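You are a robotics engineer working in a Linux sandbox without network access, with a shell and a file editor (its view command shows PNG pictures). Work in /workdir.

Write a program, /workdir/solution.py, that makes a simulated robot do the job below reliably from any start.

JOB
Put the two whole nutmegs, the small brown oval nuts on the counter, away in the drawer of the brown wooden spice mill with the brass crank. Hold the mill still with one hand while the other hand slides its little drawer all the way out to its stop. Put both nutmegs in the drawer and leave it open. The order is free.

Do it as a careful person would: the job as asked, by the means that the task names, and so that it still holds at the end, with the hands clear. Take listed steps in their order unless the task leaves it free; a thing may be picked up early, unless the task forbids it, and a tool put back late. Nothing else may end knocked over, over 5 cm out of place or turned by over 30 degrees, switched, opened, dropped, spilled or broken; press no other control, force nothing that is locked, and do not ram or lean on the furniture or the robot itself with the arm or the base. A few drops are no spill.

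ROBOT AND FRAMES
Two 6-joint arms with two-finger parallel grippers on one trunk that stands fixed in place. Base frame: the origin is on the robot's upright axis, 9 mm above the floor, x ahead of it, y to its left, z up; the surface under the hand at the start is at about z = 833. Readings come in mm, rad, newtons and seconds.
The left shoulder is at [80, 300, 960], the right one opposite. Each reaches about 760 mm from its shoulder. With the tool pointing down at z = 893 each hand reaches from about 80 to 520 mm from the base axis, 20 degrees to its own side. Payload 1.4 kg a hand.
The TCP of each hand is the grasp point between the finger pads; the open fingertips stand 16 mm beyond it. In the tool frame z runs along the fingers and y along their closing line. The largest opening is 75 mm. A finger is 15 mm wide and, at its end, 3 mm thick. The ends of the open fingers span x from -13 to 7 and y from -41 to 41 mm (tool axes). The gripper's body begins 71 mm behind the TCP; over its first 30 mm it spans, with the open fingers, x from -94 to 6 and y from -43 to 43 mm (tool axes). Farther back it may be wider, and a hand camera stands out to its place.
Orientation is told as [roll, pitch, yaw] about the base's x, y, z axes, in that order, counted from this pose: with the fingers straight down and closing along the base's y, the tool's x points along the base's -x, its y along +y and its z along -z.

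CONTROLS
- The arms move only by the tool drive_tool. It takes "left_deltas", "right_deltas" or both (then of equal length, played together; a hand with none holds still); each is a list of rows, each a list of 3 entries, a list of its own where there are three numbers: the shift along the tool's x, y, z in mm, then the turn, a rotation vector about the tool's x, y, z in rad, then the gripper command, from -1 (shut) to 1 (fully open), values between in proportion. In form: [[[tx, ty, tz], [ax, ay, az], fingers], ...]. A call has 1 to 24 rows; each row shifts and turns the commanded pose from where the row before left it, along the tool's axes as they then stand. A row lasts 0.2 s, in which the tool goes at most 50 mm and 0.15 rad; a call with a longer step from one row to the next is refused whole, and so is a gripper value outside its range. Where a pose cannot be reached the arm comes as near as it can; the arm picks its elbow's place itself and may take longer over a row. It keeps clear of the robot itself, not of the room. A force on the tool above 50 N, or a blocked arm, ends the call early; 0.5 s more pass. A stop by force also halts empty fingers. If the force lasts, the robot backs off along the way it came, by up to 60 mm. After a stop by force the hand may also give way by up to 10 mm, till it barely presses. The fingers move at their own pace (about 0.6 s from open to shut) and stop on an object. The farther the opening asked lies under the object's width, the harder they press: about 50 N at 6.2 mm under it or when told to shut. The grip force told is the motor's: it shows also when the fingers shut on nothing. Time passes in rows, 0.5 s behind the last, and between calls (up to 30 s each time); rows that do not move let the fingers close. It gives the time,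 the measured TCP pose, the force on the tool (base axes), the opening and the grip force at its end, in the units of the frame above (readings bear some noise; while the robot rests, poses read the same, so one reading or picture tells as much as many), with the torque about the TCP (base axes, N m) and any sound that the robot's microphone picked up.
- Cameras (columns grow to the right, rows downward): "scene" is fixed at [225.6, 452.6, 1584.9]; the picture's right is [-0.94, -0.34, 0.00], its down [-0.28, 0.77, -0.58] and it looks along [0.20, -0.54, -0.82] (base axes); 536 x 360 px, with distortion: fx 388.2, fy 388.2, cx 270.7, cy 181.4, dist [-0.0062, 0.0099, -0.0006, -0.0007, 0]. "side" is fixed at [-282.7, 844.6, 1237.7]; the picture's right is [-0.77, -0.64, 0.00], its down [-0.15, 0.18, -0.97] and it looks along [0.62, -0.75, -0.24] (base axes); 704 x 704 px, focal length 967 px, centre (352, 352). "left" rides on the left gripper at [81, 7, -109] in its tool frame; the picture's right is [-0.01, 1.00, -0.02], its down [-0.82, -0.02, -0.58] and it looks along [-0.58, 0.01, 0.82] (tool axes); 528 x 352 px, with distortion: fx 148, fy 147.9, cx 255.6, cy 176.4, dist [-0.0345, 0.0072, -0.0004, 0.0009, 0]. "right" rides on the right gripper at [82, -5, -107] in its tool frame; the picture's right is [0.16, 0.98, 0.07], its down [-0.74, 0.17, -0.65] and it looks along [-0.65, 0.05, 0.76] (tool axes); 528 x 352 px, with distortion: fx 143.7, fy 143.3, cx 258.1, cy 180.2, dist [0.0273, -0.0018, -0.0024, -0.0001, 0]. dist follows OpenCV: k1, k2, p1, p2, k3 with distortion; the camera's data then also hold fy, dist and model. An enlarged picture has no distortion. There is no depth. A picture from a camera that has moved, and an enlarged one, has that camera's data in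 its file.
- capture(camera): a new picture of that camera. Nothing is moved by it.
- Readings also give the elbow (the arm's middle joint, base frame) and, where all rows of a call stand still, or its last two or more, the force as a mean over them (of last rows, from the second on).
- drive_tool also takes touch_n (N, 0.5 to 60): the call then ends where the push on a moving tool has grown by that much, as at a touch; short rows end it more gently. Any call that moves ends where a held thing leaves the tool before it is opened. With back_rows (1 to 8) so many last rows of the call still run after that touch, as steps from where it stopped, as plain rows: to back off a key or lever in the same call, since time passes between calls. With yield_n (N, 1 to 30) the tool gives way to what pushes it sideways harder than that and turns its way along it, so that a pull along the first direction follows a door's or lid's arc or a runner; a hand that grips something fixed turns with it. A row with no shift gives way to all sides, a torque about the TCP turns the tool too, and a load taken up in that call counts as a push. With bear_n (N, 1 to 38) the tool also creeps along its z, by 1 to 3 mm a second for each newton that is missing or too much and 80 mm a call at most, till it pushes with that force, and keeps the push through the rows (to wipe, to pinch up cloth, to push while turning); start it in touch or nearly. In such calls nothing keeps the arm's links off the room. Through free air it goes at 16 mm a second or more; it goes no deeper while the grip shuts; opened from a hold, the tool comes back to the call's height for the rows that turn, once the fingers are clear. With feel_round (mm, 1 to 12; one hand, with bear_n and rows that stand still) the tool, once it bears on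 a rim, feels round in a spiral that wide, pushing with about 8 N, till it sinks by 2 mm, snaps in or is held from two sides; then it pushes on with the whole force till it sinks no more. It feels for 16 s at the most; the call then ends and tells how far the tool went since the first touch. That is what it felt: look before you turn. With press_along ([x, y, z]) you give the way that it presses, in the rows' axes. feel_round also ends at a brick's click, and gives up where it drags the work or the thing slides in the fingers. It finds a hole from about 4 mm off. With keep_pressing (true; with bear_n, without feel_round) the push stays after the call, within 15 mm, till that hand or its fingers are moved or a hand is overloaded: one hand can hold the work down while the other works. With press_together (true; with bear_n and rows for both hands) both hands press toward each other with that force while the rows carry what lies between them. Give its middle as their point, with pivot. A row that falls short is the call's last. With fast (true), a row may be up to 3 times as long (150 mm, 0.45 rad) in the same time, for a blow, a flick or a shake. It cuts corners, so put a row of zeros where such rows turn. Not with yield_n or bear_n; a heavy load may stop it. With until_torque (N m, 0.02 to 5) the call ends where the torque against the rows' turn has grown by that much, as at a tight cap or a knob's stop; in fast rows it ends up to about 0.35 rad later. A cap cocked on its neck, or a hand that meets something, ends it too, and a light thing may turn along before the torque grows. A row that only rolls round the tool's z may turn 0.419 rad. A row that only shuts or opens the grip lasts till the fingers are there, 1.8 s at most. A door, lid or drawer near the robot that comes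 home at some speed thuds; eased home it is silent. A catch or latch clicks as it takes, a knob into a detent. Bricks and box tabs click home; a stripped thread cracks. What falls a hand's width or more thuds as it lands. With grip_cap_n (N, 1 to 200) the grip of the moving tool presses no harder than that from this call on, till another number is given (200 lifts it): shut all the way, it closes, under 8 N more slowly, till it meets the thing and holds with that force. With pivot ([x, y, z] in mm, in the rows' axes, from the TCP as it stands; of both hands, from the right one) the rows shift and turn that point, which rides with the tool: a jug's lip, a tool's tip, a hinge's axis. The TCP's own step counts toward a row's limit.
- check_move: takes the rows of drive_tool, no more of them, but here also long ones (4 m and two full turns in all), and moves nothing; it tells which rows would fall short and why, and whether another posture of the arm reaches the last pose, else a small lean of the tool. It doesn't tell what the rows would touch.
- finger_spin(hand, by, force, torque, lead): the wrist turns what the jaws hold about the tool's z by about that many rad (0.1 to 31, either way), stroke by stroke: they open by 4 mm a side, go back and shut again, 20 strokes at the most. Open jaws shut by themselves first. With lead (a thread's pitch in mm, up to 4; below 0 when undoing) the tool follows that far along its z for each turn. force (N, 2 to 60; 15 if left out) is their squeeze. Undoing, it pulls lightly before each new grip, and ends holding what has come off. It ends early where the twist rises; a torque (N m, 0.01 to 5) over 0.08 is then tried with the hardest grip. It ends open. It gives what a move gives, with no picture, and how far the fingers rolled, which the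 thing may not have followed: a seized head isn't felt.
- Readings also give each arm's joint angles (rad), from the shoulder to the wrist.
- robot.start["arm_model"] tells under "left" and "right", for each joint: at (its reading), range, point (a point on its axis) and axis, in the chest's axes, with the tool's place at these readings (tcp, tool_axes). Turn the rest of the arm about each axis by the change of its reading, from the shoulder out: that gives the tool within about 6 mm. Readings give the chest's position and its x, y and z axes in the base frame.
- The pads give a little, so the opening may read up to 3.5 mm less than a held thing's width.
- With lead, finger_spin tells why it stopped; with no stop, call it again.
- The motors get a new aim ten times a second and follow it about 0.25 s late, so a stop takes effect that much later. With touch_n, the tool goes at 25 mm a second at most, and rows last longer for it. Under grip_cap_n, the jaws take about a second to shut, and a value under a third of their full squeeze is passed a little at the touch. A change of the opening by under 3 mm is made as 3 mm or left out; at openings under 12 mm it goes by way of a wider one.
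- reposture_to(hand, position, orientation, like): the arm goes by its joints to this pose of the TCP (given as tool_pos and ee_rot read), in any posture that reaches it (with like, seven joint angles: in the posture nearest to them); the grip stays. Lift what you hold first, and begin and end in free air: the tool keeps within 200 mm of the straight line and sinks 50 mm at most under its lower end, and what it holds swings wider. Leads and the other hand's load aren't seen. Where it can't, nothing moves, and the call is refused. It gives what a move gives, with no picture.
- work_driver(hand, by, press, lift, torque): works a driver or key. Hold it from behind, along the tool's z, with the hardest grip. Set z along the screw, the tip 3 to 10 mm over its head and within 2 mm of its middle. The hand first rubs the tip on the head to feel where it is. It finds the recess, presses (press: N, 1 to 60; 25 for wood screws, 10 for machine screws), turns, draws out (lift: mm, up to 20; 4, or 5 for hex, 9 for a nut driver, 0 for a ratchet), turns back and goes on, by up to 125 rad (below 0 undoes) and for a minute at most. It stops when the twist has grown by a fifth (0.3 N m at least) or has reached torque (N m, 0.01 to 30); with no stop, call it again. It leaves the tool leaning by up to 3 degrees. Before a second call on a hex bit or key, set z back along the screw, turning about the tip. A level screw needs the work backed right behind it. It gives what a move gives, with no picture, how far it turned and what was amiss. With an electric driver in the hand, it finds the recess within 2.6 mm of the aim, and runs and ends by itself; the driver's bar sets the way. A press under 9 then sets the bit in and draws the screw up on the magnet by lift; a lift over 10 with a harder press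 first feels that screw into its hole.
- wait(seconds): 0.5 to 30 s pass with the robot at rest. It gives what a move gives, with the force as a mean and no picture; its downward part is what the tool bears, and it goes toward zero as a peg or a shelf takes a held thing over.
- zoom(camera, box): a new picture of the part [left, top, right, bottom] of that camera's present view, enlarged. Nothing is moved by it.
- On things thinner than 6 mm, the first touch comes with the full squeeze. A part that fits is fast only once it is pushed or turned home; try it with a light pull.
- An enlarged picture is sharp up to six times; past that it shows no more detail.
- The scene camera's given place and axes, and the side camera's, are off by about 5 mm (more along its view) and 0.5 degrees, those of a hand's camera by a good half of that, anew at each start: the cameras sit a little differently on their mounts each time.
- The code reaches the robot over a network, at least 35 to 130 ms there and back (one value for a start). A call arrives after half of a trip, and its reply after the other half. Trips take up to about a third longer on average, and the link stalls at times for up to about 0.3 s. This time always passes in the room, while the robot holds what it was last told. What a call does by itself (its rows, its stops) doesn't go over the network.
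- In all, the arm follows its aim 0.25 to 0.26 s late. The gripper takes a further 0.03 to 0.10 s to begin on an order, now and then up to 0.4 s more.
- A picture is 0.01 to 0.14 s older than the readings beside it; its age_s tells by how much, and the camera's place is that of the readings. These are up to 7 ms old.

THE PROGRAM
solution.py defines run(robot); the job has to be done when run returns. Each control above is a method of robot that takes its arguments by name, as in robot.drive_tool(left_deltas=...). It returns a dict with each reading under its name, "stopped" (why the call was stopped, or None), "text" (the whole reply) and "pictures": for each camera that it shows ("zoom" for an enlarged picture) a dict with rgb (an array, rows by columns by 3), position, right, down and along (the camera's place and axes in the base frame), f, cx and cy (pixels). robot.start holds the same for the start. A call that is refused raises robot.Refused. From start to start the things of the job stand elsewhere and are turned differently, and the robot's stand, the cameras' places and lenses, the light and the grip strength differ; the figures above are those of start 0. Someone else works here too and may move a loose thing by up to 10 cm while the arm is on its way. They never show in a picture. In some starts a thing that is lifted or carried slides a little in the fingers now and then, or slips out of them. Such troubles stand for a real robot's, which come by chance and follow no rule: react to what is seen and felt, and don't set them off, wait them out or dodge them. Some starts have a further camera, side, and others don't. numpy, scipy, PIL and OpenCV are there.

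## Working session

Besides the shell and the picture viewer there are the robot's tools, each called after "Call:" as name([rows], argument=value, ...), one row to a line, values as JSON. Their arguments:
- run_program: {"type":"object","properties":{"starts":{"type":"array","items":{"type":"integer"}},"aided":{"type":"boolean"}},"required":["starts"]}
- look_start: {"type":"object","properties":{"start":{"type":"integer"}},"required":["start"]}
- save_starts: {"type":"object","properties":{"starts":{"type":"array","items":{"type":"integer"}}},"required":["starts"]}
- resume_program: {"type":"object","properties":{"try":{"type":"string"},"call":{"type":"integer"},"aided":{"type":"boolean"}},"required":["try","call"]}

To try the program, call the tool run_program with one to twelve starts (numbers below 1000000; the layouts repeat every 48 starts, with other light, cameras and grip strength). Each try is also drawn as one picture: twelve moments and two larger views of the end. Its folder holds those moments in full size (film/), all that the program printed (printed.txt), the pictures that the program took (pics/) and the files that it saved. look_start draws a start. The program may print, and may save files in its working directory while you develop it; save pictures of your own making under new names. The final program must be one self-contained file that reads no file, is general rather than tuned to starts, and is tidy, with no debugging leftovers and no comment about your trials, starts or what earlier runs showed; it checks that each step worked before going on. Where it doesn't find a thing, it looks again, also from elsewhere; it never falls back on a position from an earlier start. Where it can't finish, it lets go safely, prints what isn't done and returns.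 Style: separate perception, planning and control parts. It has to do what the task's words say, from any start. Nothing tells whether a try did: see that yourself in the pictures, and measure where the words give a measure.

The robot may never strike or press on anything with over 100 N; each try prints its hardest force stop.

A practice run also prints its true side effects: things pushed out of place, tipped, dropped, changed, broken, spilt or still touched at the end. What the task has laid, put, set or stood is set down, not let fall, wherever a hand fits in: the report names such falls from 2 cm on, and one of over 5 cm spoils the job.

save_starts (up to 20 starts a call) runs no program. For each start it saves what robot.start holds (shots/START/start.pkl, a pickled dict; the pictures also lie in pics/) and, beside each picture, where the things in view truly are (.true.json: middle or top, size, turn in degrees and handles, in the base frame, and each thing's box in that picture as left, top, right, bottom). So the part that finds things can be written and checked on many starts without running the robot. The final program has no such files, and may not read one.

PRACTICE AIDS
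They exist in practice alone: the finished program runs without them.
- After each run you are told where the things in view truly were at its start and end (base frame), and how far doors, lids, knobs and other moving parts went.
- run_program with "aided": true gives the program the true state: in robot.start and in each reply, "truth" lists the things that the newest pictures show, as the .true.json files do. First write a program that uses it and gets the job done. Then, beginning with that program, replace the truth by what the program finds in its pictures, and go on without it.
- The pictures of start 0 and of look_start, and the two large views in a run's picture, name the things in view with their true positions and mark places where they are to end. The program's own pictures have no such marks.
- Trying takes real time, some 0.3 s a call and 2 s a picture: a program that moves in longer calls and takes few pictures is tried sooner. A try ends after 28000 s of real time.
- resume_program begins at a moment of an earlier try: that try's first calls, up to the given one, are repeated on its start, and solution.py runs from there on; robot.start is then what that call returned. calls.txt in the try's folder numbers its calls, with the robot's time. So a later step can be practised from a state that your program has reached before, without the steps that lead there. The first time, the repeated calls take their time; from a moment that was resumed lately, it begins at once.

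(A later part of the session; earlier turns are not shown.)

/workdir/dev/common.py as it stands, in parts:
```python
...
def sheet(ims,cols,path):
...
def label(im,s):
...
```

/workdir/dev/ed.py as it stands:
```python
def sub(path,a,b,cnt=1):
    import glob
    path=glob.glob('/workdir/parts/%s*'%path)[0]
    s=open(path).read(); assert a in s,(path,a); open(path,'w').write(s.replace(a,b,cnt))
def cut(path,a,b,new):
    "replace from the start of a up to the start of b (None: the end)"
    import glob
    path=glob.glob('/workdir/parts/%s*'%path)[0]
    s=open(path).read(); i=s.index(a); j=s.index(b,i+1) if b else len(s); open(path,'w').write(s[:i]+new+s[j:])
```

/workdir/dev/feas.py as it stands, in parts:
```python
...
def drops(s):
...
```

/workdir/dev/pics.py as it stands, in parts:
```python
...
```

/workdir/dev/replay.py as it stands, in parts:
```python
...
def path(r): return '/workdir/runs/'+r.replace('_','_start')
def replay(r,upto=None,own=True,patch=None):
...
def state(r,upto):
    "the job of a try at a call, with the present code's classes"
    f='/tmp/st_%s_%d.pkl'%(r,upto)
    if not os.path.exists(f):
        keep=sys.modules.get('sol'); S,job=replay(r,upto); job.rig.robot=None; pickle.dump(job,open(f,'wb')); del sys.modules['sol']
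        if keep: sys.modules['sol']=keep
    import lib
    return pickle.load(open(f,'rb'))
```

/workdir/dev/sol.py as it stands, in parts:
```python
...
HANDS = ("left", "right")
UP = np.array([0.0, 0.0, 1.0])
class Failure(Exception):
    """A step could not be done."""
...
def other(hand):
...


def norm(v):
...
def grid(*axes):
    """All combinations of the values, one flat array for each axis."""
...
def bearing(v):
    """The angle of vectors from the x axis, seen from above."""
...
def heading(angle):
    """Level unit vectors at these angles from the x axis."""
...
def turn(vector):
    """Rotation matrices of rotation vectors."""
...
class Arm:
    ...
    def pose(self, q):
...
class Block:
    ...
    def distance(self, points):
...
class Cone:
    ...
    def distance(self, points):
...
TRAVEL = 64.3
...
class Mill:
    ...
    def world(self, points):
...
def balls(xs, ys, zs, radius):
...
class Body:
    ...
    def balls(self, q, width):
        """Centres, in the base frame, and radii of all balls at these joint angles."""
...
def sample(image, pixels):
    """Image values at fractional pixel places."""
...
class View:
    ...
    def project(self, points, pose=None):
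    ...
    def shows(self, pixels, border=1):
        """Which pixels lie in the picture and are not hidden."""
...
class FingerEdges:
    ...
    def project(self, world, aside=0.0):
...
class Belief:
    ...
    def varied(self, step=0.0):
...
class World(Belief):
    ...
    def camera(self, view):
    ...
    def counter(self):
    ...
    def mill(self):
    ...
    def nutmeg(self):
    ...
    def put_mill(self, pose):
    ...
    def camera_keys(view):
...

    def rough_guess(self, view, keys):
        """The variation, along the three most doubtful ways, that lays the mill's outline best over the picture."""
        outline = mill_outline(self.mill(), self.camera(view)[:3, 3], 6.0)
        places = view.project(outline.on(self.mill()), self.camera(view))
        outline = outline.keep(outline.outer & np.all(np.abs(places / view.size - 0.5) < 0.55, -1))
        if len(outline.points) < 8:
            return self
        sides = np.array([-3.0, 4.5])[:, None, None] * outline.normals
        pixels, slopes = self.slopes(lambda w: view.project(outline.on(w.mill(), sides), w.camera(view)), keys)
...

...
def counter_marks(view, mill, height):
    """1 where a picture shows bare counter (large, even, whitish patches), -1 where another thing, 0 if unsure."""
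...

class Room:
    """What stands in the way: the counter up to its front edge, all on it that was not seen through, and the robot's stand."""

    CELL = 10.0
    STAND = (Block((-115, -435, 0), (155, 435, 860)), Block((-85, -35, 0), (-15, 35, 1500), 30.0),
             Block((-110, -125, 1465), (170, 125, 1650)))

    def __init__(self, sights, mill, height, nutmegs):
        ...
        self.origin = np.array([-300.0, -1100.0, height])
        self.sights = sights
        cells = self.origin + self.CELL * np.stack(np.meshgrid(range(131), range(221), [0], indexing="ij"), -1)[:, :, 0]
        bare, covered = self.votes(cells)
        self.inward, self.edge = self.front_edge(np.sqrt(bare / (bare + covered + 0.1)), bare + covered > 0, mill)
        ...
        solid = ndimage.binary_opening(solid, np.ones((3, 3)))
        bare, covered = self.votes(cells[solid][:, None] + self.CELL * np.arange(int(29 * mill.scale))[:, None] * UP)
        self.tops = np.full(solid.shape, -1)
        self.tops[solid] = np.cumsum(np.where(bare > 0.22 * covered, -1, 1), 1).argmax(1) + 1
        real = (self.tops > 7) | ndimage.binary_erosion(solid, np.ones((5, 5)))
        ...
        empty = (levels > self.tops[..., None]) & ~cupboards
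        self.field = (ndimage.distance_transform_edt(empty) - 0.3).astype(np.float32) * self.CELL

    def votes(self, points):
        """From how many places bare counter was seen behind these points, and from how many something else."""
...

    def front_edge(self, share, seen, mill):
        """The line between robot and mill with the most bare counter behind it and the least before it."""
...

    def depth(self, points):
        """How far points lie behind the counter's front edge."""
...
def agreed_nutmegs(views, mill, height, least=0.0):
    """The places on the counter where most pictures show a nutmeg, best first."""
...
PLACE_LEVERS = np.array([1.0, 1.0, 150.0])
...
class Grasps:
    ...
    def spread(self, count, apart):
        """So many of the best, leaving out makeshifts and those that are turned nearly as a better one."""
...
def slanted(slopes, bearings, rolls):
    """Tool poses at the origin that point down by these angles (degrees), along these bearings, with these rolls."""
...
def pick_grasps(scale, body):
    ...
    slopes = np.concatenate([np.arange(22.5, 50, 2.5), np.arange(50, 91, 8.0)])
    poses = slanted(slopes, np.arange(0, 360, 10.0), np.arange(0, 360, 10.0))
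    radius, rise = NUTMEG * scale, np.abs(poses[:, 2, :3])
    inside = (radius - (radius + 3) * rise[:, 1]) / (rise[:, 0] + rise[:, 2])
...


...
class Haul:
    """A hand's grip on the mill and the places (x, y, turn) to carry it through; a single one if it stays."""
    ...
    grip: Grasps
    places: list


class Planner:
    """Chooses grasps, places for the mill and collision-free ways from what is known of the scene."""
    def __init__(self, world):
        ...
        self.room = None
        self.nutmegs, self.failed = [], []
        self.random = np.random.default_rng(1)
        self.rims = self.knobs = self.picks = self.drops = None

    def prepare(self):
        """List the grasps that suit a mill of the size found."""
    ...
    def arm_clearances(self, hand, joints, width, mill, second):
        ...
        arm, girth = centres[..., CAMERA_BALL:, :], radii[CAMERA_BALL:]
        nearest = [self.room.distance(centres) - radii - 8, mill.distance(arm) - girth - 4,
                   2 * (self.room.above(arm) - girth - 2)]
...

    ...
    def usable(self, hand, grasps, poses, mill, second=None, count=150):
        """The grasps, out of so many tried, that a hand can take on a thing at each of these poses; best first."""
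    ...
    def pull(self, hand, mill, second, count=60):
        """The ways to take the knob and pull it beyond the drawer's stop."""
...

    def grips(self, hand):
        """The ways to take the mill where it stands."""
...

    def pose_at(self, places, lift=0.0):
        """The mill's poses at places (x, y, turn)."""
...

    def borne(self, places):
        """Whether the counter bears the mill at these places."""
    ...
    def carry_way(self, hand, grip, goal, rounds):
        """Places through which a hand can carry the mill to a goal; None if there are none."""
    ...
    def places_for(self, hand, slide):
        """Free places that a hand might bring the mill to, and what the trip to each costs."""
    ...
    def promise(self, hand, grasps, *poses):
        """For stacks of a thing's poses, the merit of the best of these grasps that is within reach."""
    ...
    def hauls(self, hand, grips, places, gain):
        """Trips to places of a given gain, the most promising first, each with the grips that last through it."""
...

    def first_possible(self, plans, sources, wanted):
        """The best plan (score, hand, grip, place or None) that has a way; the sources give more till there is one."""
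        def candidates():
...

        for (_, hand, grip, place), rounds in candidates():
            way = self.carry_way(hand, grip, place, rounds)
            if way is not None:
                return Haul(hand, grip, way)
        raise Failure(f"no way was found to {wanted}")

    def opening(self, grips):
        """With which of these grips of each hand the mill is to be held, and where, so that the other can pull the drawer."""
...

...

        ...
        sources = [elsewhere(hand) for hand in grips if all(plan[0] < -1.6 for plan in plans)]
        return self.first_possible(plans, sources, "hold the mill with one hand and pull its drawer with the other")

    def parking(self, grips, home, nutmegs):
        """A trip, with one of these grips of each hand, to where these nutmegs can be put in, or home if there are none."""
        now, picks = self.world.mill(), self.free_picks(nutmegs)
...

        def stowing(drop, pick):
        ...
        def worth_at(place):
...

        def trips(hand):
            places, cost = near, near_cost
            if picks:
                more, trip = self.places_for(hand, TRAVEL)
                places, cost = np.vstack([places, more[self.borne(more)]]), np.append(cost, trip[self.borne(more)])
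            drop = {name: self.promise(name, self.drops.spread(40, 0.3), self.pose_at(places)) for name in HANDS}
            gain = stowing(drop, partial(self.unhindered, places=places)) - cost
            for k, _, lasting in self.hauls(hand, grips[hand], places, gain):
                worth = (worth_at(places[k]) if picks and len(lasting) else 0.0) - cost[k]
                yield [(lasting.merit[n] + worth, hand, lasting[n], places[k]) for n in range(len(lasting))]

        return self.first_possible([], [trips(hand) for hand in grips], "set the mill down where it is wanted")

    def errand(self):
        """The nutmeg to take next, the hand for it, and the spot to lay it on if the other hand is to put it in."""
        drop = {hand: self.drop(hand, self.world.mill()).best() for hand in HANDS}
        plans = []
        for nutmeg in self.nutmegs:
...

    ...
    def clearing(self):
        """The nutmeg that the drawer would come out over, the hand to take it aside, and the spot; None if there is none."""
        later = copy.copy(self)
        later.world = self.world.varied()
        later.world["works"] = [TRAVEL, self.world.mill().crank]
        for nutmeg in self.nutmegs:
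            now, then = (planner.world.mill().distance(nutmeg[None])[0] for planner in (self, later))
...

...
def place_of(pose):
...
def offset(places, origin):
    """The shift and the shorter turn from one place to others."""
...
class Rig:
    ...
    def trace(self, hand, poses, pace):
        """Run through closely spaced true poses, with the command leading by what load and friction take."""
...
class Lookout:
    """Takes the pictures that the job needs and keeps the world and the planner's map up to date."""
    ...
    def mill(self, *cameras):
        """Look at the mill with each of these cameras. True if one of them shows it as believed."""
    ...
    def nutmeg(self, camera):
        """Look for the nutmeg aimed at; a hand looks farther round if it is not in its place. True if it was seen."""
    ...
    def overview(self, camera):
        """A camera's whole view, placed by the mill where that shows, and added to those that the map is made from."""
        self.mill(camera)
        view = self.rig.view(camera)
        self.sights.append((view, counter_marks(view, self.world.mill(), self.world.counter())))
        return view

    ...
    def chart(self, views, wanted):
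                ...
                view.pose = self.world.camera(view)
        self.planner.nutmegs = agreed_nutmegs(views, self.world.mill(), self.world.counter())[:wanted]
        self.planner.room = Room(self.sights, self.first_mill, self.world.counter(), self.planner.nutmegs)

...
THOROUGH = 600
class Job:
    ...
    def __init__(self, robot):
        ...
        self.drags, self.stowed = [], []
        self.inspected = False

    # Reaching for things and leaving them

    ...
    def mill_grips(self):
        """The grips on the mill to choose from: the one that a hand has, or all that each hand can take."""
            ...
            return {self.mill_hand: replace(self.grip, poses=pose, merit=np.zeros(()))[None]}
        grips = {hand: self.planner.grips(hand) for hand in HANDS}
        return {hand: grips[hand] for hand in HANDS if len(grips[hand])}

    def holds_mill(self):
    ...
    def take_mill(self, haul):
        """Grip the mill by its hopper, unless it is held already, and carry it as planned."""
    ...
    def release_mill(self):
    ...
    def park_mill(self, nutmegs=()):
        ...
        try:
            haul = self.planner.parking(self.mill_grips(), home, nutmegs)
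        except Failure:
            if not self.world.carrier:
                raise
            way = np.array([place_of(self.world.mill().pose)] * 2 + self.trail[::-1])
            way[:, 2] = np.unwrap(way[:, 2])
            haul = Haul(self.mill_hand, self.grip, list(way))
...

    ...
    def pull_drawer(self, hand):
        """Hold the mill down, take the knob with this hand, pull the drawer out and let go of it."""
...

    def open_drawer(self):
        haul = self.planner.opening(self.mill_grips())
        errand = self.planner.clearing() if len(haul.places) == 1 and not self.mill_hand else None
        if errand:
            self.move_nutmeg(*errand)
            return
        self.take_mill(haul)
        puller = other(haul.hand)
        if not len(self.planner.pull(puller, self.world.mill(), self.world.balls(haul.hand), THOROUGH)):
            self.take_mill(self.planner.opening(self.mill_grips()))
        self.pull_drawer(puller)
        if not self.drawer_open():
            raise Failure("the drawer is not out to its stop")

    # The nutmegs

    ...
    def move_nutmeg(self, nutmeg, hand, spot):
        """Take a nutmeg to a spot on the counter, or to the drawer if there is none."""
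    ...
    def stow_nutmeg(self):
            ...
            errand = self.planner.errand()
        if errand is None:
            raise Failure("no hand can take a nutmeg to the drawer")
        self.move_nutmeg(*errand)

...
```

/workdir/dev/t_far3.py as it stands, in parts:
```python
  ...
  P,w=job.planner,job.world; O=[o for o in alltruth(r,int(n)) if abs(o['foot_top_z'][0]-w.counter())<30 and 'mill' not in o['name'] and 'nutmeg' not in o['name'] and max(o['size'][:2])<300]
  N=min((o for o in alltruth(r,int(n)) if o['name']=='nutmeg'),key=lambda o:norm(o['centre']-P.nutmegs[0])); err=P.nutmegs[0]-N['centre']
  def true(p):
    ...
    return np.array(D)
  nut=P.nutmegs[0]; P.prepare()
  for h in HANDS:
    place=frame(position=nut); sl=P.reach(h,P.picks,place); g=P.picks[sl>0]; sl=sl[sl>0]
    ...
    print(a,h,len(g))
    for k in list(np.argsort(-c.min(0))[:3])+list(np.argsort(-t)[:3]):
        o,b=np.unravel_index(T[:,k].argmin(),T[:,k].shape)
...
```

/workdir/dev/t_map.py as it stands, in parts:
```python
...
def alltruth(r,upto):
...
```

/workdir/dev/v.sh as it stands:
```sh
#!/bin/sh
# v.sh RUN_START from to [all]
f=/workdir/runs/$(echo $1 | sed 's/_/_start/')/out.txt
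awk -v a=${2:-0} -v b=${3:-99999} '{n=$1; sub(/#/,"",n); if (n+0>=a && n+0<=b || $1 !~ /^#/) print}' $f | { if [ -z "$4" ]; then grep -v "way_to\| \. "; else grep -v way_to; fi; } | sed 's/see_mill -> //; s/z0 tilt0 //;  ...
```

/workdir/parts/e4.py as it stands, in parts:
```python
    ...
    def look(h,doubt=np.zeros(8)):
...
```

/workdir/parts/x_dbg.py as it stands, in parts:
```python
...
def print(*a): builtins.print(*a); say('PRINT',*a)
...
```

View /tmp/p.png

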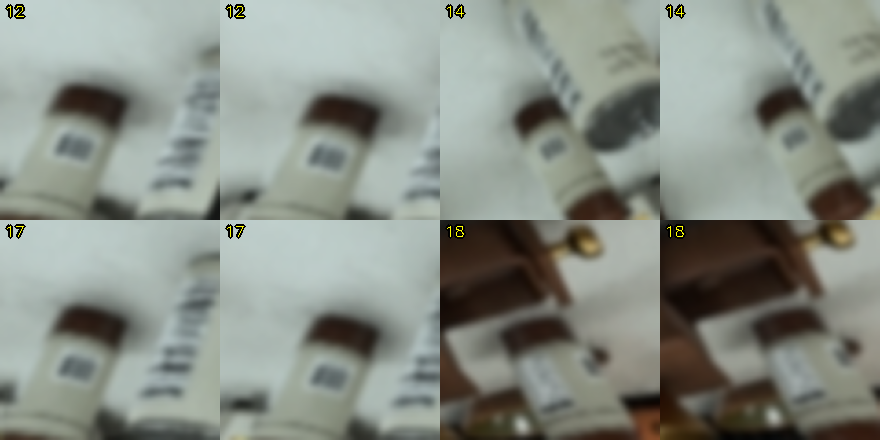

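```bash
cd /workdir && python - <<'E'
import sys; sys.path.insert(0,'dev')
from ed import *
cut('p5','    def votes(self, points):','    def front_edge','')
sub('p5','class Room:','''def votes(sights, points):
    """From how many places bare counter was seen behind these points, and from how many something else."""
    eyes, places = np.array([view.pose[:3, 3] for view, _ in sights]), {}
    for eye, (view, marks) in zip(eyes, sights):
        pixels, place = view.project(points), np.argmax(norm(eyes - eye) < 70)
        places[place] = places.get(place, 0) + sample(marks, pixels) * view.shows(pixels)
    return sum(vote > 0.4 for vote in places.values()), sum(vote < -0.4 for vote in places.values())


def lies_free(sights, place):
    """Whether the air over a place is clear: the brown foot of a bottle may look like a nutmeg."""
    bare, covered = votes(sights, place + np.array([[24], [32], [40]]) * UP)
    return bare.sum() > 0.2 * (covered.sum() - 7)


class Room:''')
sub('p5','        self.sights = sights\n','')
sub('p5','self.votes(cells)','votes(sights, cells)')
sub('p5','''        bare, covered = self.votes(cells[solid][:, None] + self.CELL * np.arange(int(29 * mill.scale))[:, None] * UP)
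''','''        bare, covered = votes(sights, cells[solid][:, None] + self.CELL * np.arange(int(29 * mill.scale))[:, None] * UP)
''')
sub('p5','np.where(bare > 0.22 * covered, -1, 1)','np.where(bare > self.K * covered, -1, 1)')
sub('p5','    CELL = 10.0\n','    CELL = 10.0\n    K = 0.22\n')
E
cat > dev/t_cover.py <<'E'
"how far true things stick out of the map (rebuilt with the present code)"
from t_map import *
import re
def first_take(r):
    for l in open(path(r)+'/out.txt'):
        m=re.match(r'\s*#(\d+) open_drawer',l)
        if m: return int(m[1])
for r in sys.argv[1:] if __name__=='__main__' else []:
    n=first_take(r); job=state(r,n)
    from lib import *
    w,L=job.world,job.look
    sights=[(v,counter_marks(v,L.first_mill,w.counter())) for v,_ in L.sights]; O=alltruth(r,n)
    line=[r]+['%d/%d'%tuple(x.sum() for x in votes(sights,p+np.array([[24],[32],[40]])*UP)) for p in job.planner.nutmegs]
    for Room.K in (.22,.05):
        room=Room(sights,L.first_mill,w.counter(),job.planner.nutmegs); out=[]; over=[]
        cells=room.origin+10*np.stack(np.meshgrid(range(131),range(221),[0],indexing='ij'),-1)[:,:,0]
        for o in O:
            if max(o['size'][:2])>450 or abs(o['foot_top_z'][0]-room.height)>30 or 'mill' in o['name'] or o['name']=='nutmeg': continue
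            R=turn(np.radians(o['yaw'])*UP)
            a,z=grid(np.arange(12)*np.pi/6,[-.4,0,.2]); p=(heading(a)*o['size']/2+z[:,None]*UP*o['size'][2])@R.T+o['centre']
            p=np.vstack([p,o['centre']+UP*o['size'][2]/2]); p=p[np.hypot(p[:,0]-60,abs(p[:,1])-300)<700]
            if len(p) and room.distance(p).max()>15: out.append('%s %.0f'%(o['name'][:14],room.distance(p).max()))
            if len(p)>30 and norm((o['centre']-w.mill().pose[:3,3])[:2])<380: over.append(int(room.tops[norm((cells-o['centre'])[...,:2])<50].max()*10-o['size'][2]))
        line+=['|',over,out or '']
    print(*line,flush=True)
E
R=$(ls -d runs/016_* runs/017_* runs/018_* runs/013_start64 runs/014_start10[0-9] | sed 's#runs/##; s/_start/_/'); (python dev/t_cover.py $(echo "$R" | awk 'NR%2') > /tmp/a.txt 2>&1 & python dev/t_cover.py $(echo "$R" | awk 'NR%2==0') > /tmp/b.txt 2>&1; wait); cat /tmp/a.txt /tmp/b.txt | sort
```

```text
013_64 15/1 15/3 | [46]  | [46] 
014_100 14/3 7/8 | [] ['bag of nuts 26'] | [] ['bag of nuts 26']
014_101 17/1 14/1 | [200]  | [200] 
014_105 15/4 11/4 | [222, 287]  | [222, 287] 
014_106 19/0 16/1 | [154, 232, 212, 56, 49] ['bag of nuts 29', 'strawberry 20', 'berry dish 27'] | [154, 232, 212, 56, 49] ['bag of nuts 29', 'strawberry 20', 'berry dish 27']
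014_107 9/5 15/6 | []  | [] 
014_108 13/1 15/0 | []  | [] 
014_109 9/4 9/5 | []  | [] 
016_103 16/2 17/1 | [120, 87, 121] ['bag of nuts 42'] | [120, 87, 121] ['bag of nuts 42']
016_104 16/4 13/2 | [209, 272, 272, 276] ['bag of nuts 37', 'mug 20'] | [39, 272, 272, 276] ['bag of nuts 37', 'mug 20']
016_110 9/8 13/4 | [166]  | [166] 
016_113 18/0 14/0 | [82, 62, 86, 79]  | [82, 62, 86, 79] 
016_114 16/4 15/0 | []  | [] 
016_115 11/1 2/13 | [59] ['honey jar 36', 'olive oil bott 25'] | [59] ['honey jar 36', 'olive oil bott 25']
016_116 4/4 9/5 | [92, 198]  | [92, 198] 
016_117 11/3 15/3 | []  | [] 
016_118 8/7 8/6 | []  | [] 
016_119 10/0 15/0 | [114] ['bag of nuts 17'] | [114] ['bag of nuts 17']
016_98 11/7 14/4 | []  | [] 
016_99 8/6 12/0 | [-260] ['bottle of ging 203'] | [-260] ['bottle of ging 203']
017_121 12/3 12/0 | []  | [] 
017_122 17/4 14/1 | [35, 262, 104] ['bag of nuts 24'] | [35, 262, 104] ['bag of nuts 24']
017_123 14/1 12/5 | []  | [] 
017_124 12/1 12/5 | [13, 212] ['jar of turmeri 23'] | [13, 212] ['jar of turmeri 23']
017_125 15/4 8/11 | [46, 49, 62, 56, 107, 269, 41] ['can of green l 18'] | [36, 49, 62, 56, 107, 269, 41] ['can of green l 18']
017_126 14/4 16/2 | [] ['bag of nuts 22', 'berry dish 22'] | [] ['bag of nuts 22', 'berry dish 22']
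017_127 3/13 11/3 | [] ['berry dish 19', 'bag of nuts 190', 'sugar tin 113'] | [] ['berry dish 19', 'bag of nuts 190', 'sugar tin 113']
017_128 10/3 12/1 | [185, 262] ['bag of nuts 28'] | [185, 262] ['bag of nuts 28']
017_130 17/3 16/1 | [] ['bag of nuts 23'] | [] ['bag of nuts 24']
017_134 8/5 13/2 | [170, 75]  | [170, 75] 
017_136 9/8 10/5 | []  | [] 
017_141 16/3 14/0 | [173]  | [173] 
018_131 11/4 11/1 | [253, 203, 257, 252, 251, 49]  | [253, 203, 257, 252, 251, 49] 
018_132 11/4 12/3 | [145, 49] ['bag of nuts 16'] | [145, 49] ['bag of nuts 16']
018_135 12/0 12/0 | [] ['box of bandage 22'] | [] ['box of bandage 22']
018_137 7/4 11/1 | [224]  | [224] 
018_138 13/2 11/1 | [] ['bag of nuts 22'] | [] ['bag of nuts 22']
018_139 8/7 11/3 | [] ['painted plate 17'] | [] ['painted plate 17']
018_140 10/3 10/2 | [290, 227] ['bag of nuts 19'] | [290, 227] ['bag of nuts 19']
018_142 14/4 9/6 | [272, 75, 276, 176, 271] ['bag of nuts 18'] | [272, 75, 276, 176, 271] ['bag of nuts 18']
018_143 4/6 7/7 | [74]  | [74] 
018_163 7/7 12/2 | [49] ['olive oil bott 25', 'bag of nuts 38', 'honey jar 15'] | [39] ['olive oil bott 25', 'bag of nuts 38', 'honey jar 15']
018_173 10/7 10/10 | [116, 269, 272, 276, 97, 269, 271] ['berry dish 17'] | [76, 269, 272, 276, 47, 269, 271] ['berry dish 17']
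018_177 16/4 18/0 | [] ['bag of nuts 29'] | [] ['bag of nuts 29']
Setback: the left arm stopped (stopped in row 3 (left hand): the force on the tool passed its limit at 50 N (the readings are from after the stop); the commanded pose is now the measured one).
```

```bash
cd /workdir && grep -n "K\b" parts/p5_room.py; ls /tmp/st_016_99_* /tmp/st_017_127_*; python dev/t_map.py $(ls /tmp/st_016_99_* /tmp/st_017_127_* | sed 's#/tmp/st_##; s/_\([0-9]*\).pkl/:\1/' | awk -F: '!s[$1]++')
```

```text
109:    K = 0.22
127:        self.tops[solid] = np.cumsum(np.where(bare > self.K * covered, -1, 1), 1).argmax(1) + 1
/tmp/st_016_99_32.pkl
/tmp/st_017_127_32.pkl
```

View /tmp/p.png

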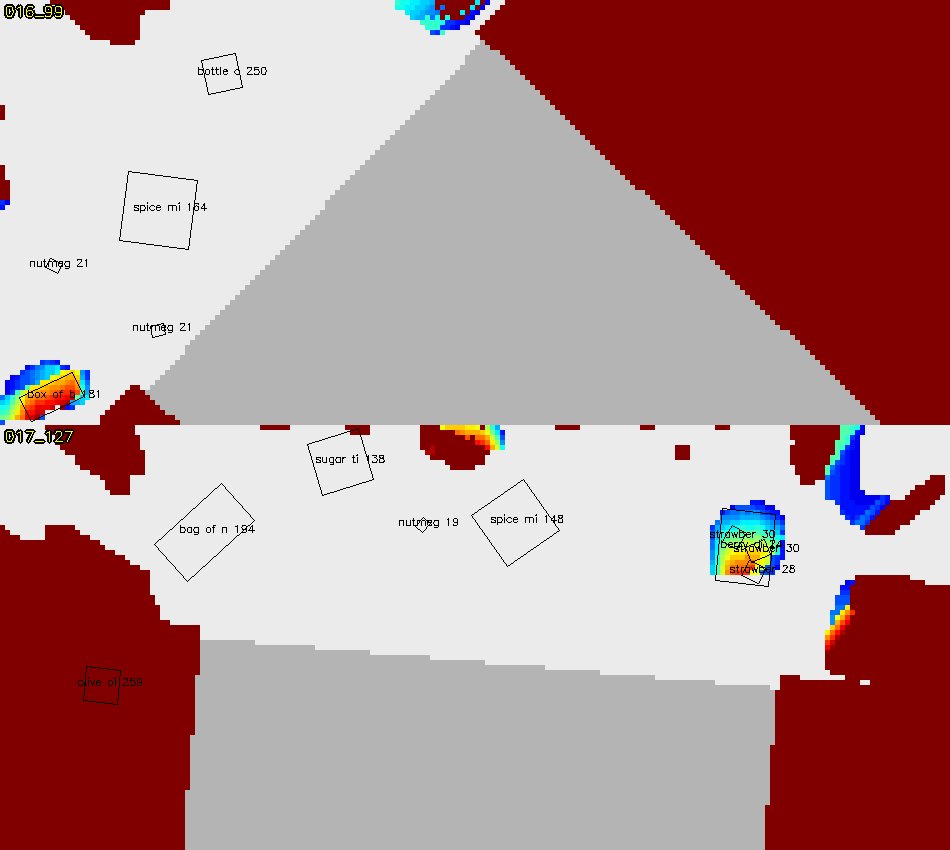

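```bash
cd /workdir && cat > dev/t_marks.py <<'E'
import sys; sys.path.insert(0,'/workdir/dev')
from t_map import *
ims=[]
for a in sys.argv[1:]:
    r,n,name=a.split(':'); job=state(r,int(n))
    from lib import *
    w,L=job.world,job.look; o=[o for o in alltruth(r,int(n)) if name in o['name']][0]; p=np.array([*o['centre'][:2],w.counter()]); k=0
    S=[(v,counter_marks(v,L.first_mill,w.counter())) for v,_ in L.sights]
    print(a,o['name'],o['size'],[tuple(int(x) for x in votes(S,p+d)) for d in ([0,0,0],[20,0,0],[-20,0,0],[0,20,0],[0,-20,0])])
    for v,m in S[len(L.fixed):]:
        px=v.project(p)
        if not v.shows(px) or k>=5: continue
        k+=1; R=int(np.clip(v.focal[0]*330/norm(p-v.pose[:3,3]),50,300))
        im=v.rgb.astype(float).copy(); im[m>0]*=[.75,1,.75]; im[m<0]=im[m<0]*[1,.8,.8]+[25,0,0]
        im=cv2.resize(cv2.getRectSubPix(im.clip(0,255).astype(np.uint8),(R,R),tuple(px)),(190,190),interpolation=cv2.INTER_NEAREST); cv2.circle(im,(95,95),3,(0,0,255),-1); ims.append(label(im,v.camera))
    ims+=[ims[0]*0]*(5-k)
sheet(ims,5,'/tmp/p.png')
E
python dev/t_marks.py 016_99:32:ginger 017_127:32:sugar 016_115:28:honey
```

```text
016_99:32:ginger bottle of ginger ale [68.0, 68.0, 250.0] [(1, 3), (1, 3), (1, 3), (1, 3), (1, 3)]
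017_127:32:sugar sugar tin [106.0, 106.0, 138.0] [(1, 2), (1, 3), (1, 4), (1, 2), (1, 4)]
016_115:28:honey honey jar [73.0, 73.0, 101.0] [(0, 4), (0, 4), (0, 5), (0, 4), (0, 5)]
```

View /tmp/p.png

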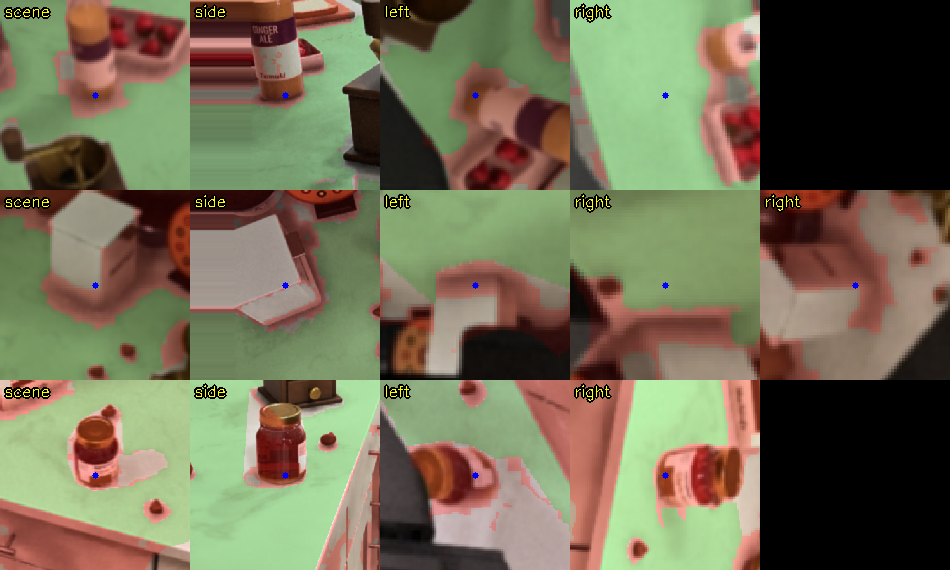

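```bash
cd /workdir && dev/v.sh 016_99 6 32 | grep -v chart | cut -c1-70; echo; dev/v.sh 017_127 6 32 | grep -v chart| cut -c1-70; cat > /tmp/t3.py <<'E'
import sys; sys.path.insert(0,'/workdir/dev')
from t_map import *
for r in ('016_99','017_127'):
    job=state(r,32); print([(v.camera[0],*(v.pose[:3,3]-[0,0,job.world.counter()]).round(-1).astype(int).tolist()) for v,_ in job.look.sights],np.degrees(job.world['right','joints']).round(1))
E
python /tmp/t3.py
```

```text
 #7 side 190/0.82 [3.3 -5.3 -2.6] 
 #9 left 110/0.96 [3.5 -5.7 -2.3] 
 #13 left 246/0.95 [8.4 -6.6 -1] 
 #17 right NO 15/0.94 
 #21 left 88/0.91 [7.8 -6.6 -0.8] 
 #26 left 153/0.94 [7.9 -6.3 -0.3] 
#30 scene 274/0.98 [7.8 -6.2 -0.2] 
#30 see_drawer -> False 0.0 
#31 left 257/0.96 [7.8 -6.2 -0.5] 
#31 left 265/0.96 slide 5.3 [7.8 -6.1 -0.7] 
#31 see_drawer -> True 5.3 
#32 side 203/0.83 slide 2.6 [7.7 -5.9 -0.8] 
#32 see_drawer -> True 2.6 
#32 drawer_reading -> 2.6 
#32 open_drawer 
 #32 opening -> l m-0.2 n2 d271 t-59 
 #32 take_mill 
 #32 approach left merit -0.2 z[0.6 0.5 -0.7] y[-0.2 0.9 0.5]

#6 survey (2,)
 #7 scene 266/0.94 [6.2 0.3 -5.6] yaw1 
 #9 side 264/0.94 [4.4 -2.6 -2.6] yaw1 
 #11 left 158/0.92 [2.6 0.4 -3.6] yaw1 
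 #13 right NO 20/0.69 19/0.66 
 #17 left 265/0.96 [1.6 1.1 -5.6] yaw1 
 #22 right 264/0.97 [0.3 1.3 -4.4] yaw1 
 #26 left 250/0.93 [-0.9 1.9 -2.9] yaw1 
#29 scene 267/0.94 [-0.9 1.9 -3] yaw1 
#29 see_drawer -> True -0.2 
#30 right 290/0.93 [-3.9 -1.3 -2.9] yaw1 
#30 see_drawer -> True -0.0 
#31 left 270/0.94 [-3.8 -1.2 -2.9] yaw1 
#31 left 278/0.95 slide 55.5 [-3.7 -1.2 -2.9] yaw1 
#31 see_drawer -> True 55.5 
#32 side 234/0.72 slide 55.5 [-3.6 -1.2 -3] yaw1 
#32 see_drawer -> False 55.5 
#32 drawer_reading -> 0.0 
#32 open_drawer 
 #32 opening -> l m-0.5 n1 d0 t0 
 #32 clearing -> None 
 #32 take_mill 
 #32 approach left merit -0.5 z[0.6 -0.7 -0.4] y[0.8 0.4 0.5]
[('s', -520, 850, 1100), ('s', 130, 1300, 370), ('s', -520, 850, 1100), ('s', 130, 1300, 370), ('l', 120, 300, 150), ('r', 120, -310, 140), ('l', 230, 570, 340), ('r', 130, -110, 390), ('l', 40, 410, 480), ('l', 270, 330, 500)] [0. 0. 0. 0. 0. 0.]
[('s', -40, -650, 1140), ('s', 440, -10, 1040), ('s', -40, -650, 1140), ('s', 440, -10, 1040), ('l', 120, 310, 240), ('r', 120, -310, 240), ('l', 430, 230, 450), ('r', 410, -260, 440), ('l', 240, 460, 510)] [-0.   0.2  0.6  2.2  1.  -1.9]
```

```bash
cd /workdir && python - <<'E'
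import sys; sys.path.insert(0,'dev')
from ed import *
sub('p5','    K = 0.22\n','')
sub('p5','''        bare, covered = votes(sights, cells[solid]''','''        bare, _ = votes(sights, cells[solid]''')
sub('p5','np.where(bare > self.K * covered, -1, 1)','np.where(bare > 0, -1, 1)')
sub('p5','''        self.field = (ndimage.distance_transform_edt(empty) - 0.3).astype(np.float32) * self.CELL
''','''        outside, inside = (ndimage.distance_transform_edt(part).astype(np.float32) for part in (empty, ~empty))
        self.field = self.CELL * (outside - np.maximum(inside - 1, 0) - 0.3)
''')
sub('p4','''    def rough_guess(self, view, keys):''','''    def aim_doubt(self, view):
        """By about how many rad a camera may look elsewhere than believed."""
        slopes = self.slopes(lambda world: world.camera(view)[:3, 2], self.camera_keys(view))[1]
        return np.sqrt(np.trace(slopes @ self.cov @ slopes.T))

    def rough_guess(self, view, keys):''')
sub('p9a','''        """A camera's whole view, placed by the mill where that shows, and added to those that the map is made from."""
        self.mill(camera)
        view = self.rig.view(camera)
        self.sights.append(''','''        """A camera's whole view, placed by the mill where that shows; the map is made from those that are well placed."""
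        self.mill(camera)
        view = self.rig.view(camera)
        if self.world.aim_doubt(view) < 0.03:
            self.sights.append(''')
E
cat > /tmp/t4.py <<'E'
import sys; sys.path.insert(0,'/workdir/dev')
from replay import *
def patch(S):
    f=S.Lookout.overview
    def g(s,c):
        v=f(s,c); w=s.world; sl=w.slopes(lambda x:x.camera(v)[:3,2],w.camera_keys(v))[1]; print(c,'%.3f'%np.sqrt(np.trace(sl@w.cov@sl.T)),end='; '); return v
    S.Lookout.overview=g
for r in ('016_99','017_127','019_48028'): replay(r,32,patch=patch); print()
E
python /tmp/t4.py; python - <<'E'
s=open('/workdir/dev/t_far3.py').read()
s=s.replace("  nut=P.nutmegs[0]; P.prepare()\n","  P.prepare(); P.room=Room(job.look.sights,job.look.first_mill,w.counter(),P.nutmegs)\n").replace("  N=min(","  nut=max(P.nutmegs,key=lambda n:n[0]); N=min(").replace("P.nutmegs[0]","nut").replace("[:3])+list(np.argsort(-t)[:3])","[:5])+list(np.argsort(-t)[:1])").replace("for h in HANDS","for h in HANDS[:1]")
open('/workdir/dev/t_far3.py','w').write(s)
E
ls /tmp/st_017_125* /tmp/st_016_115*; python dev/t_far3.py 018_163:197 016_115:28 018_173:145 018_173:290 $(ls /tmp/st_017_125* | head -1| sed 's#/tmp/st_##; s/_\([0-9]*\).pkl/:\1/') 2>&1 | grep -v Setb | cut -c1-140
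```

```text
scene 0.007; side 0.009; left 0.018; right 0.073; left 0.008; right 0.076; left 0.009; left 0.010; 
scene 0.007; side 0.005; left 0.011; right 0.073; left 0.008; right 0.009; left 0.007; 
scene 0.009; side 0.006; left 0.015; right 0.016; left 0.008; right 0.028; left 0.009; left 0.009; 
/tmp/st_016_115_28.pkl
/tmp/st_016_115_320.pkl
/tmp/st_017_125_37.pkl
018_163:197 left 13
  map [ -5. 196.   5.] true 9 honey jar 0 slack 0.07 merit -3.2 z [ 0.78 -0.45 -0.42] y [ 0.04  0.72 -0.69]
  map [-13. 182.   3.] true -3 honey jar -24 slack 0.01 merit -2.7 z [ 0.77 -0.44 -0.46] y [0.64 0.52 0.57]
  map [-22. 231.  13.] true -10 honey jar -32 slack 0.08 merit -3.0 z [ 0.58 -0.69 -0.42] y [0.7  0.17 0.69]
  map [-22. 203.  24.] true -17 honey jar -24 slack 0.06 merit -2.8 z [ 0.68 -0.57 -0.46] y [0.68 0.27 0.68]
  map [-23. 178.  24.] true -13 honey jar -24 slack 0.06 merit -2.8 z [ 0.77 -0.44 -0.46] y [0.63 0.38 0.68]
  map [ -5. 196.   5.] true 9 honey jar 0 slack 0.07 merit -3.2 z [ 0.78 -0.45 -0.42] y [ 0.04  0.72 -0.69]
016_115:28 left 811
  map [ 12. 247. 190.] true 6 honey jar 0 slack 0.28 merit -2.2 z [ 0.54 -0.45 -0.71] y [ 0.54 -0.45  0.71]
  map [ 12. 240. 196.] true 5 honey jar 0 slack 0.24 merit -2.0 z [ 0.52 -0.43 -0.74] y [ 0.56 -0.47  0.68]
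  map [ 11. 232. 203.] true 5 honey jar 0 slack 0.19 merit -1.8 z [ 0.49 -0.41 -0.77] y [ 0.59 -0.49  0.64]
  map [ 10. 258. 190.] true -4 honey jar 0 slack 0.29 merit -2.2 z [ 0.45 -0.54 -0.71] y [ 0.45 -0.54  0.71]
  map [ 10. 250. 196.] true -1 honey jar 0 slack 0.25 merit -2.0 z [ 0.43 -0.52 -0.74] y [ 0.47 -0.56  0.68]
  map [  3. 190. 139.] true 78 honey jar -72 slack 0.01 merit -2.3 z [ 0.73 -0.13 -0.68] y [0.68 0.23 0.69]
018_173:145 left 323
  map [-14.  62.  -5.] true 7 bottle of fish sauce 2 slack 0.04 merit -1.6 z [ 0.78  0.14 -0.61] y [-0.37  0.89 -0.27]
  map [-18.  92.  65.] true -8 bottle of fish sauce -24 slack 0.00 merit -1.7 z [ 0.69 -0.25 -0.68] y [0.67 0.57 0.47]
  map [-19.  75.  53.] true -12 bottle of fish sauce -24 slack 0.05 merit -1.8 z [ 0.75 -0.13 -0.64] y [0.54 0.68 0.49]
  map [-20.  70.   6.] true 11 can of green lentils -5 slack 0.09 merit -1.7 z [ 0.78  0.14 -0.61] y [-0.45  0.8  -0.4 ]
  map [-21.  66.  46.] true 14 can of green lentils -6 slack 0.01 merit -1.8 z [ 0.74  0.   -0.68] y [-0.43  0.77 -0.47]
  map [-30. 179.   3.] true 18 can of green lentils -6 slack 0.07 merit -2.4 z [ 0.43 -0.75 -0.5 ] y [0.82 0.1  0.56]
018_173:290 left 366
  map [  8. 103. 193.] true 20 can of green lentils -9 slack 0.07 merit -2.3 z [ 0.61 -0.35 -0.71] y [-0.69  0.2  -0.7 ]
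  map [  7. 101. 168.] true 18 can of green lentils -2 slack 0.01 merit -2.4 z [ 0.61 -0.35 -0.71] y [-0.61  0.35 -0.71]
  map [  7.  97. 124.] true 18 can of green lentils -2 slack 0.00 merit -2.3 z [ 0.66 -0.24 -0.71] y [-0.51  0.55 -0.66]
  map [  6.  94. 146.] true 17 can of green lentils -5 slack 0.07 merit -2.4 z [ 0.66 -0.24 -0.71] y [-0.59  0.4  -0.7 ]
  map [  6. 189.  14.] true 18 can of green lentils -6 slack 0.08 merit -2.4 z [ 0.43 -0.75 -0.5 ] y [0.82 0.1  0.56]
  map [  8. 103. 193.] true 20 can of green lentils -9 slack 0.07 merit -2.3 z [ 0.61 -0.35 -0.71] y [-0.69  0.2  -0.7 ]
017_125:37 left 398
  map [  7. 122. 166.] true 18 can of green lentils -2 slack 0.02 merit -2.3 z [ 0.61 -0.35 -0.71] y [-0.61  0.35 -0.71]
  map [  6. 207.  24.] true 19 can of green lentils -6 slack 0.01 merit -2.2 z [ 0.42 -0.73 -0.54] y [0.84 0.08 0.54]
  map [  6. 119. 126.] true 18 can of green lentils -2 slack 0.01 merit -2.3 z [ 0.66 -0.24 -0.71] y [-0.51  0.55 -0.66]
  map [  4. 126. 217.] true 6 bottle of fish sauce 0 slack 0.04 merit -2.1 z [ 0.59 -0.34 -0.74] y [-0.77  0.05 -0.63]
  map [  4. 202.  57.] true 13 can of green lentils -6 slack 0.01 merit -2.4 z [ 0.41 -0.71 -0.57] y [ 0.78 -0.06  0.63]
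  map [  2. 178.   7.] true 20 can of green lentils -5 slack 0.01 merit -0.9 z [ 0.61 -0.51 -0.61] y [0.71 0.69 0.14]
```

```bash
cd /workdir && python - <<'E'
import sys; sys.path.insert(0,'dev')
from ed import *
sub('p9a','aim_doubt(view) < 0.03','aim_doubt(view) < 0.022')
sub('p5','''    bare, covered = votes(sights, place + np.array([[24], [32], [40]]) * UP)
    return bare.sum() > 0.2 * (covered.sum() - 7)''','''    bare, covered = votes(sights, place + np.array([[24], [34], [44], [54]]) * UP)
    return bare.sum() > 0.15 * (covered.sum() - 12)''')
sub('p9a','''        self.planner.nutmegs = agreed_nutmegs(views, self.world.mill(), self.world.counter())[:wanted]
''','''        found = agreed_nutmegs(views, self.world.mill(), self.world.counter())
        self.planner.nutmegs = [place for place in found if lies_free(self.sights, place)][:wanted]
''')
sub('p6','''    poses = slanted(slopes, np.arange(0, 360, 10.0), np.arange(0, 360, 10.0))
    radius''','''    flattest = slanted(np.arange(23, 30, 1.0), np.arange(1, 360, 4.0), np.outer([-1, 1], np.arange(36, 55, 3.0)).ravel())
    poses = np.concatenate([slanted(slopes, np.arange(0, 360, 10.0), np.arange(0, 360, 10.0)), flattest])
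    radius''')
sub('p7','''        self.nutmegs, self.failed = [], []
''','''        self.nutmegs, self.failed = [], []
        self.caution = 8.0
''')
sub('p7','self.room.distance(centres) - radii - 8,','self.room.distance(centres) - radii - self.caution,')
sub('p9b','''        if errand is None:
            raise Failure("no hand''','''        if errand is None:
            self.planner.caution = max(self.planner.caution - 3.0, -7.0)
            raise Failure("no hand''')
sub('p7','''    places: list

''','''    places: list
    score: float = 0.0

''')
sub('p7','''        for (_, hand, grip, place), rounds in candidates():
            way = self.carry_way(hand, grip, place, rounds)
            if way is not None:
                return Haul(hand, grip, way)
        raise Failure(f"no way was found to {wanted}")
''','''        for (score, hand, grip, place), rounds in islice(candidates(), patience):
            way = self.carry_way(hand, grip, place, rounds)
            if way is not None:
                return Haul(hand, grip, way, score)
        return None
''')
sub('p7','def first_possible(self, plans, sources, wanted):','def first_possible(self, plans, sources, patience=None):')
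sub('p7','"""The best plan (score, hand, grip, place or None) that has a way; the sources give more till there is one."""','"""The best plan (score, hand, grip, place or None) that has a way, if any; the sources give further ones."""')
sub('p7','def opening(self, grips):','def holding(self, grips, patience=None):')
sub('p7','''        return self.first_possible(plans, sources, "hold the mill with one hand and pull its drawer with the other")
''','''        return self.first_possible(plans, sources, patience)

    def turnings(self, hand, grips):
        """Short trips on the counter that turn the mill by various angles."""
        places, cost = self.places_for(hand, self.world.mill().slide)
        angles = np.degrees(offset(places, place_of(self.world.mill().pose))[:, 2]).round()
        for angle in (45, -45, 90, -90, 135, -135):
            gain = np.where((angles == angle) & self.borne(places), -cost, -np.inf)
            trips = islice(self.hauls(hand, grips, places, gain), 3)
            plans = [(some.merit[n] - cost[k], hand, some[n], places[k]) for k, _, some in trips for n in range(len(some))]
            yield from filter(None, [self.first_possible(plans, [], min(len(plans), 6))])

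    def opening(self, grips, may_turn):
        """The next trip towards opening the drawer, and whether it only turns the mill for a safer grip."""
        direct = self.holding(grips, 48 if may_turn else None)
        choices = [(direct.score, direct, False)] if direct else []
        if may_turn and not (direct and self.borne(direct.places[-1])):
            for trip in (trip for hand in grips for trip in self.turnings(hand, grips[hand])):
                later = self.foreseen(replace(self.world.mill(), pose=self.pose_at(trip.places[-1])))
                sequel = later.holding(later.grips(), 16)
                choices += [(0.5 * trip.score + sequel.score, trip, True)] if sequel else []
        if not choices:
            raise Failure("no way was found to hold the mill with one hand and pull its drawer with the other")
        return max(choices, key=lambda choice: choice[0])[1:]
''')
cut('p7','    def grips(self, hand):','    def pose_at','''    def grips(self):
        """The ways to take the mill where it stands, for each hand that has any."""
        mill = self.world.mill()
        grips = {hand: self.usable(hand, self.rims, [mill.pose], mill, count=400) for hand in HANDS}
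        return {hand: grips[hand] for hand in HANDS if len(grips[hand])}

    def foreseen(self, mill):
        """A planner for the time when the mill is like this."""
        later = copy.copy(self)
        later.world = self.world.varied()
        later.world.put_mill(mill.pose)
        later.world["works"] = [mill.slide, mill.crank]
        return later

''')
sub('p7','''        later = copy.copy(self)
        later.world = self.world.varied()
        later.world["works"] = [TRAVEL, self.world.mill().crank]
''','''        later = self.foreseen(replace(self.world.mill(), slide=TRAVEL))
''')
cut('p7','        def trips(hand):','    def errand','''        def trips(hand):
            more, trip = self.places_for(hand, now.slide)
            left, present = (norm(offset(places, home) * PLACE_LEVERS) for places in (more, place_of(now.pose)))
            useful = self.borne(more) & (bool(picks) | (left < present - 60))
            places = np.vstack([near, more[useful]])
            cost = np.append(near_cost, (trip if picks else trip + 3 + left / 100)[useful])
            gain = -cost
            if picks:
                drop = {name: self.promise(name, self.drops.spread(40, 0.3), self.pose_at(places)) for name in HANDS}
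                gain += stowing(drop, partial(self.unhindered, places=places))
            for k, _, lasting in self.hauls(hand, grips[hand], places, gain):
                worth = (worth_at(places[k]) if picks and len(lasting) else 0.0) - cost[k]
                yield [(lasting.merit[n] + worth, hand, lasting[n], places[k]) for n in range(len(lasting))]

        return self.first_possible([], [trips(hand) for hand in grips])

''')
sub('p7','"""A trip, with one of these grips of each hand, to where these nutmegs can be put in, or home if there are none."""','"""A trip, with one of these grips, to where these nutmegs can be put in, or towards home if there are none."""')
sub('p9b','''        grips = {hand: self.planner.grips(hand) for hand in HANDS}
        return {hand: grips[hand] for hand in HANDS if len(grips[hand])}
''','''        return self.planner.grips()
''')
sub('p9b','''        try:
            haul = self.planner.parking(self.mill_grips(), home, nutmegs)
        except Failure:
            if not self.world.carrier:
                raise
''','''        haul = self.planner.parking(self.mill_grips(), home, nutmegs)
        if haul is None:
            if not self.world.carrier:
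                raise Failure("no way was found to set the mill down where it is wanted")
''')
cut('p9b','    def open_drawer(self):','        self.pull_drawer(puller)','''    def open_drawer(self):
        self.openings += 1
        haul, only_turns = self.planner.opening(self.mill_grips(), self.openings % 2 and not self.mill_hand)
        errand = self.planner.clearing() if len(haul.places) == 1 and not self.mill_hand else None
        if errand:
            self.move_nutmeg(*errand)
            return
        self.take_mill(haul)
        if only_turns:
            self.release_mill()
            return
        puller = other(haul.hand)
        if not len(self.planner.pull(puller, self.world.mill(), self.world.balls(haul.hand), THOROUGH)):
            self.take_mill(self.planner.opening(self.mill_grips(), False)[0])
''')
sub('p9b','''        self.inspected = False

''','''        self.openings, self.inspected = 0, False

''')
E
cat > dev/t_open.py <<'E'
import sys; sys.path.insert(0,'/workdir/dev')
from replay import *
import time
def show(S,P,H):
    w=P.world; e=H.places[-1]; o=S.offset(e,H.places[0]); G=H.grip.poses
    return '%s score %.1f n%d d%d t%d depth %d%s theta %d zx %.1f'%(H.hand[0],H.score,len(H.places),S.norm(o[:2]),np.degrees(o[2]),P.room.depth(e*[1,1,0]),'' if P.borne(e) else ' AIR',np.degrees(S.bearing(G[:3,3])),G[0,2])
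for a in sys.argv[1:]:
    r,n=a.split(':'); job=state(r,int(n)); import sol as S
    P=job.planner; P.caution=8.; w=job.world; P.prepare(); t=time.time(); P.room=S.Room(job.look.sights,job.look.first_mill,w.counter(),P.nutmegs)
    try:
        H,turns=P.opening(job.mill_grips(),True); out=show(S,P,H)
        if turns: L=P.foreseen(S.replace(w.mill(),pose=P.pose_at(H.places[-1]))); out+=' THEN '+show(S,L,L.holding(L.grips()))
        print(a,out,'%.0fs'%(time.time()-t))
    except S.Failure as e: print(a,e)
E
python - <<'E'
import sys; sys.path.insert(0,'/workdir/dev')
from lib import *
print(slanted([25],[0],[0,45]).round(2)[:,:3,0])
E
(python dev/t_open.py 016_110:30 016_116:31 017_124:35 014_133:23 > /tmp/a.txt 2>&1 & python dev/t_open.py 017_136:33 018_139:36 018_143:31 018_177:36 019_38411:35 > /tmp/b.txt 2>&1; wait); cat /tmp/a.txt /tmp/b.txt
```

```text
[[-0.42  0.   -0.91]
 [-0.3   0.71 -0.64]]
016_110:30 l score -8.2 n2 d311 t-14 depth -127 AIR theta 1 zx -0.4 5s
016_116:31 l score -3.2 n2 d90 t-90 depth 138 theta 122 zx 0.8 THEN l score -3.8 n2 d85 t-59 depth 73 theta -70 zx 0.4 5s
017_124:35 l score -2.7 n2 d42 t-90 depth 97 theta -56 zx 0.6 THEN l score -7.8 n2 d194 t0 depth -85 AIR theta -2 zx -0.3 5s
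014_133:23 r score -1.6 n2 d0 t-45 depth 171 theta -115 zx -0.4 THEN r score -5.5 n2 d222 t-45 depth 56 theta -63 zx -0.8 27s
017_136:33 l score -9.6 n2 d356 t15 depth -160 AIR theta 45 zx -0.8 6s
018_139:36 l score -2.0 n2 d0 t45 depth 219 theta -44 zx -0.8 THEN l score -7.8 n2 d278 t0 depth -53 AIR theta 0 zx -0.4 7s
018_143:31 r score -2.9 n2 d155 t45 depth 96 theta 131 zx 0.7 THEN r score -4.2 n2 d30 t45 depth 76 theta 126 zx 0.2 3s
018_177:36 l score -2.8 n2 d130 t45 depth 107 theta -9 zx -0.3 THEN l score -1.1 n1 d0 t0 depth 107 theta 45 zx -0.8 3s
019_38411:35 r score -3.4 n2 d185 t45 depth 80 theta -104 zx 0.9 THEN r score -2.1 n1 d0 t0 depth 80 theta -104 zx 0.9 4s
```

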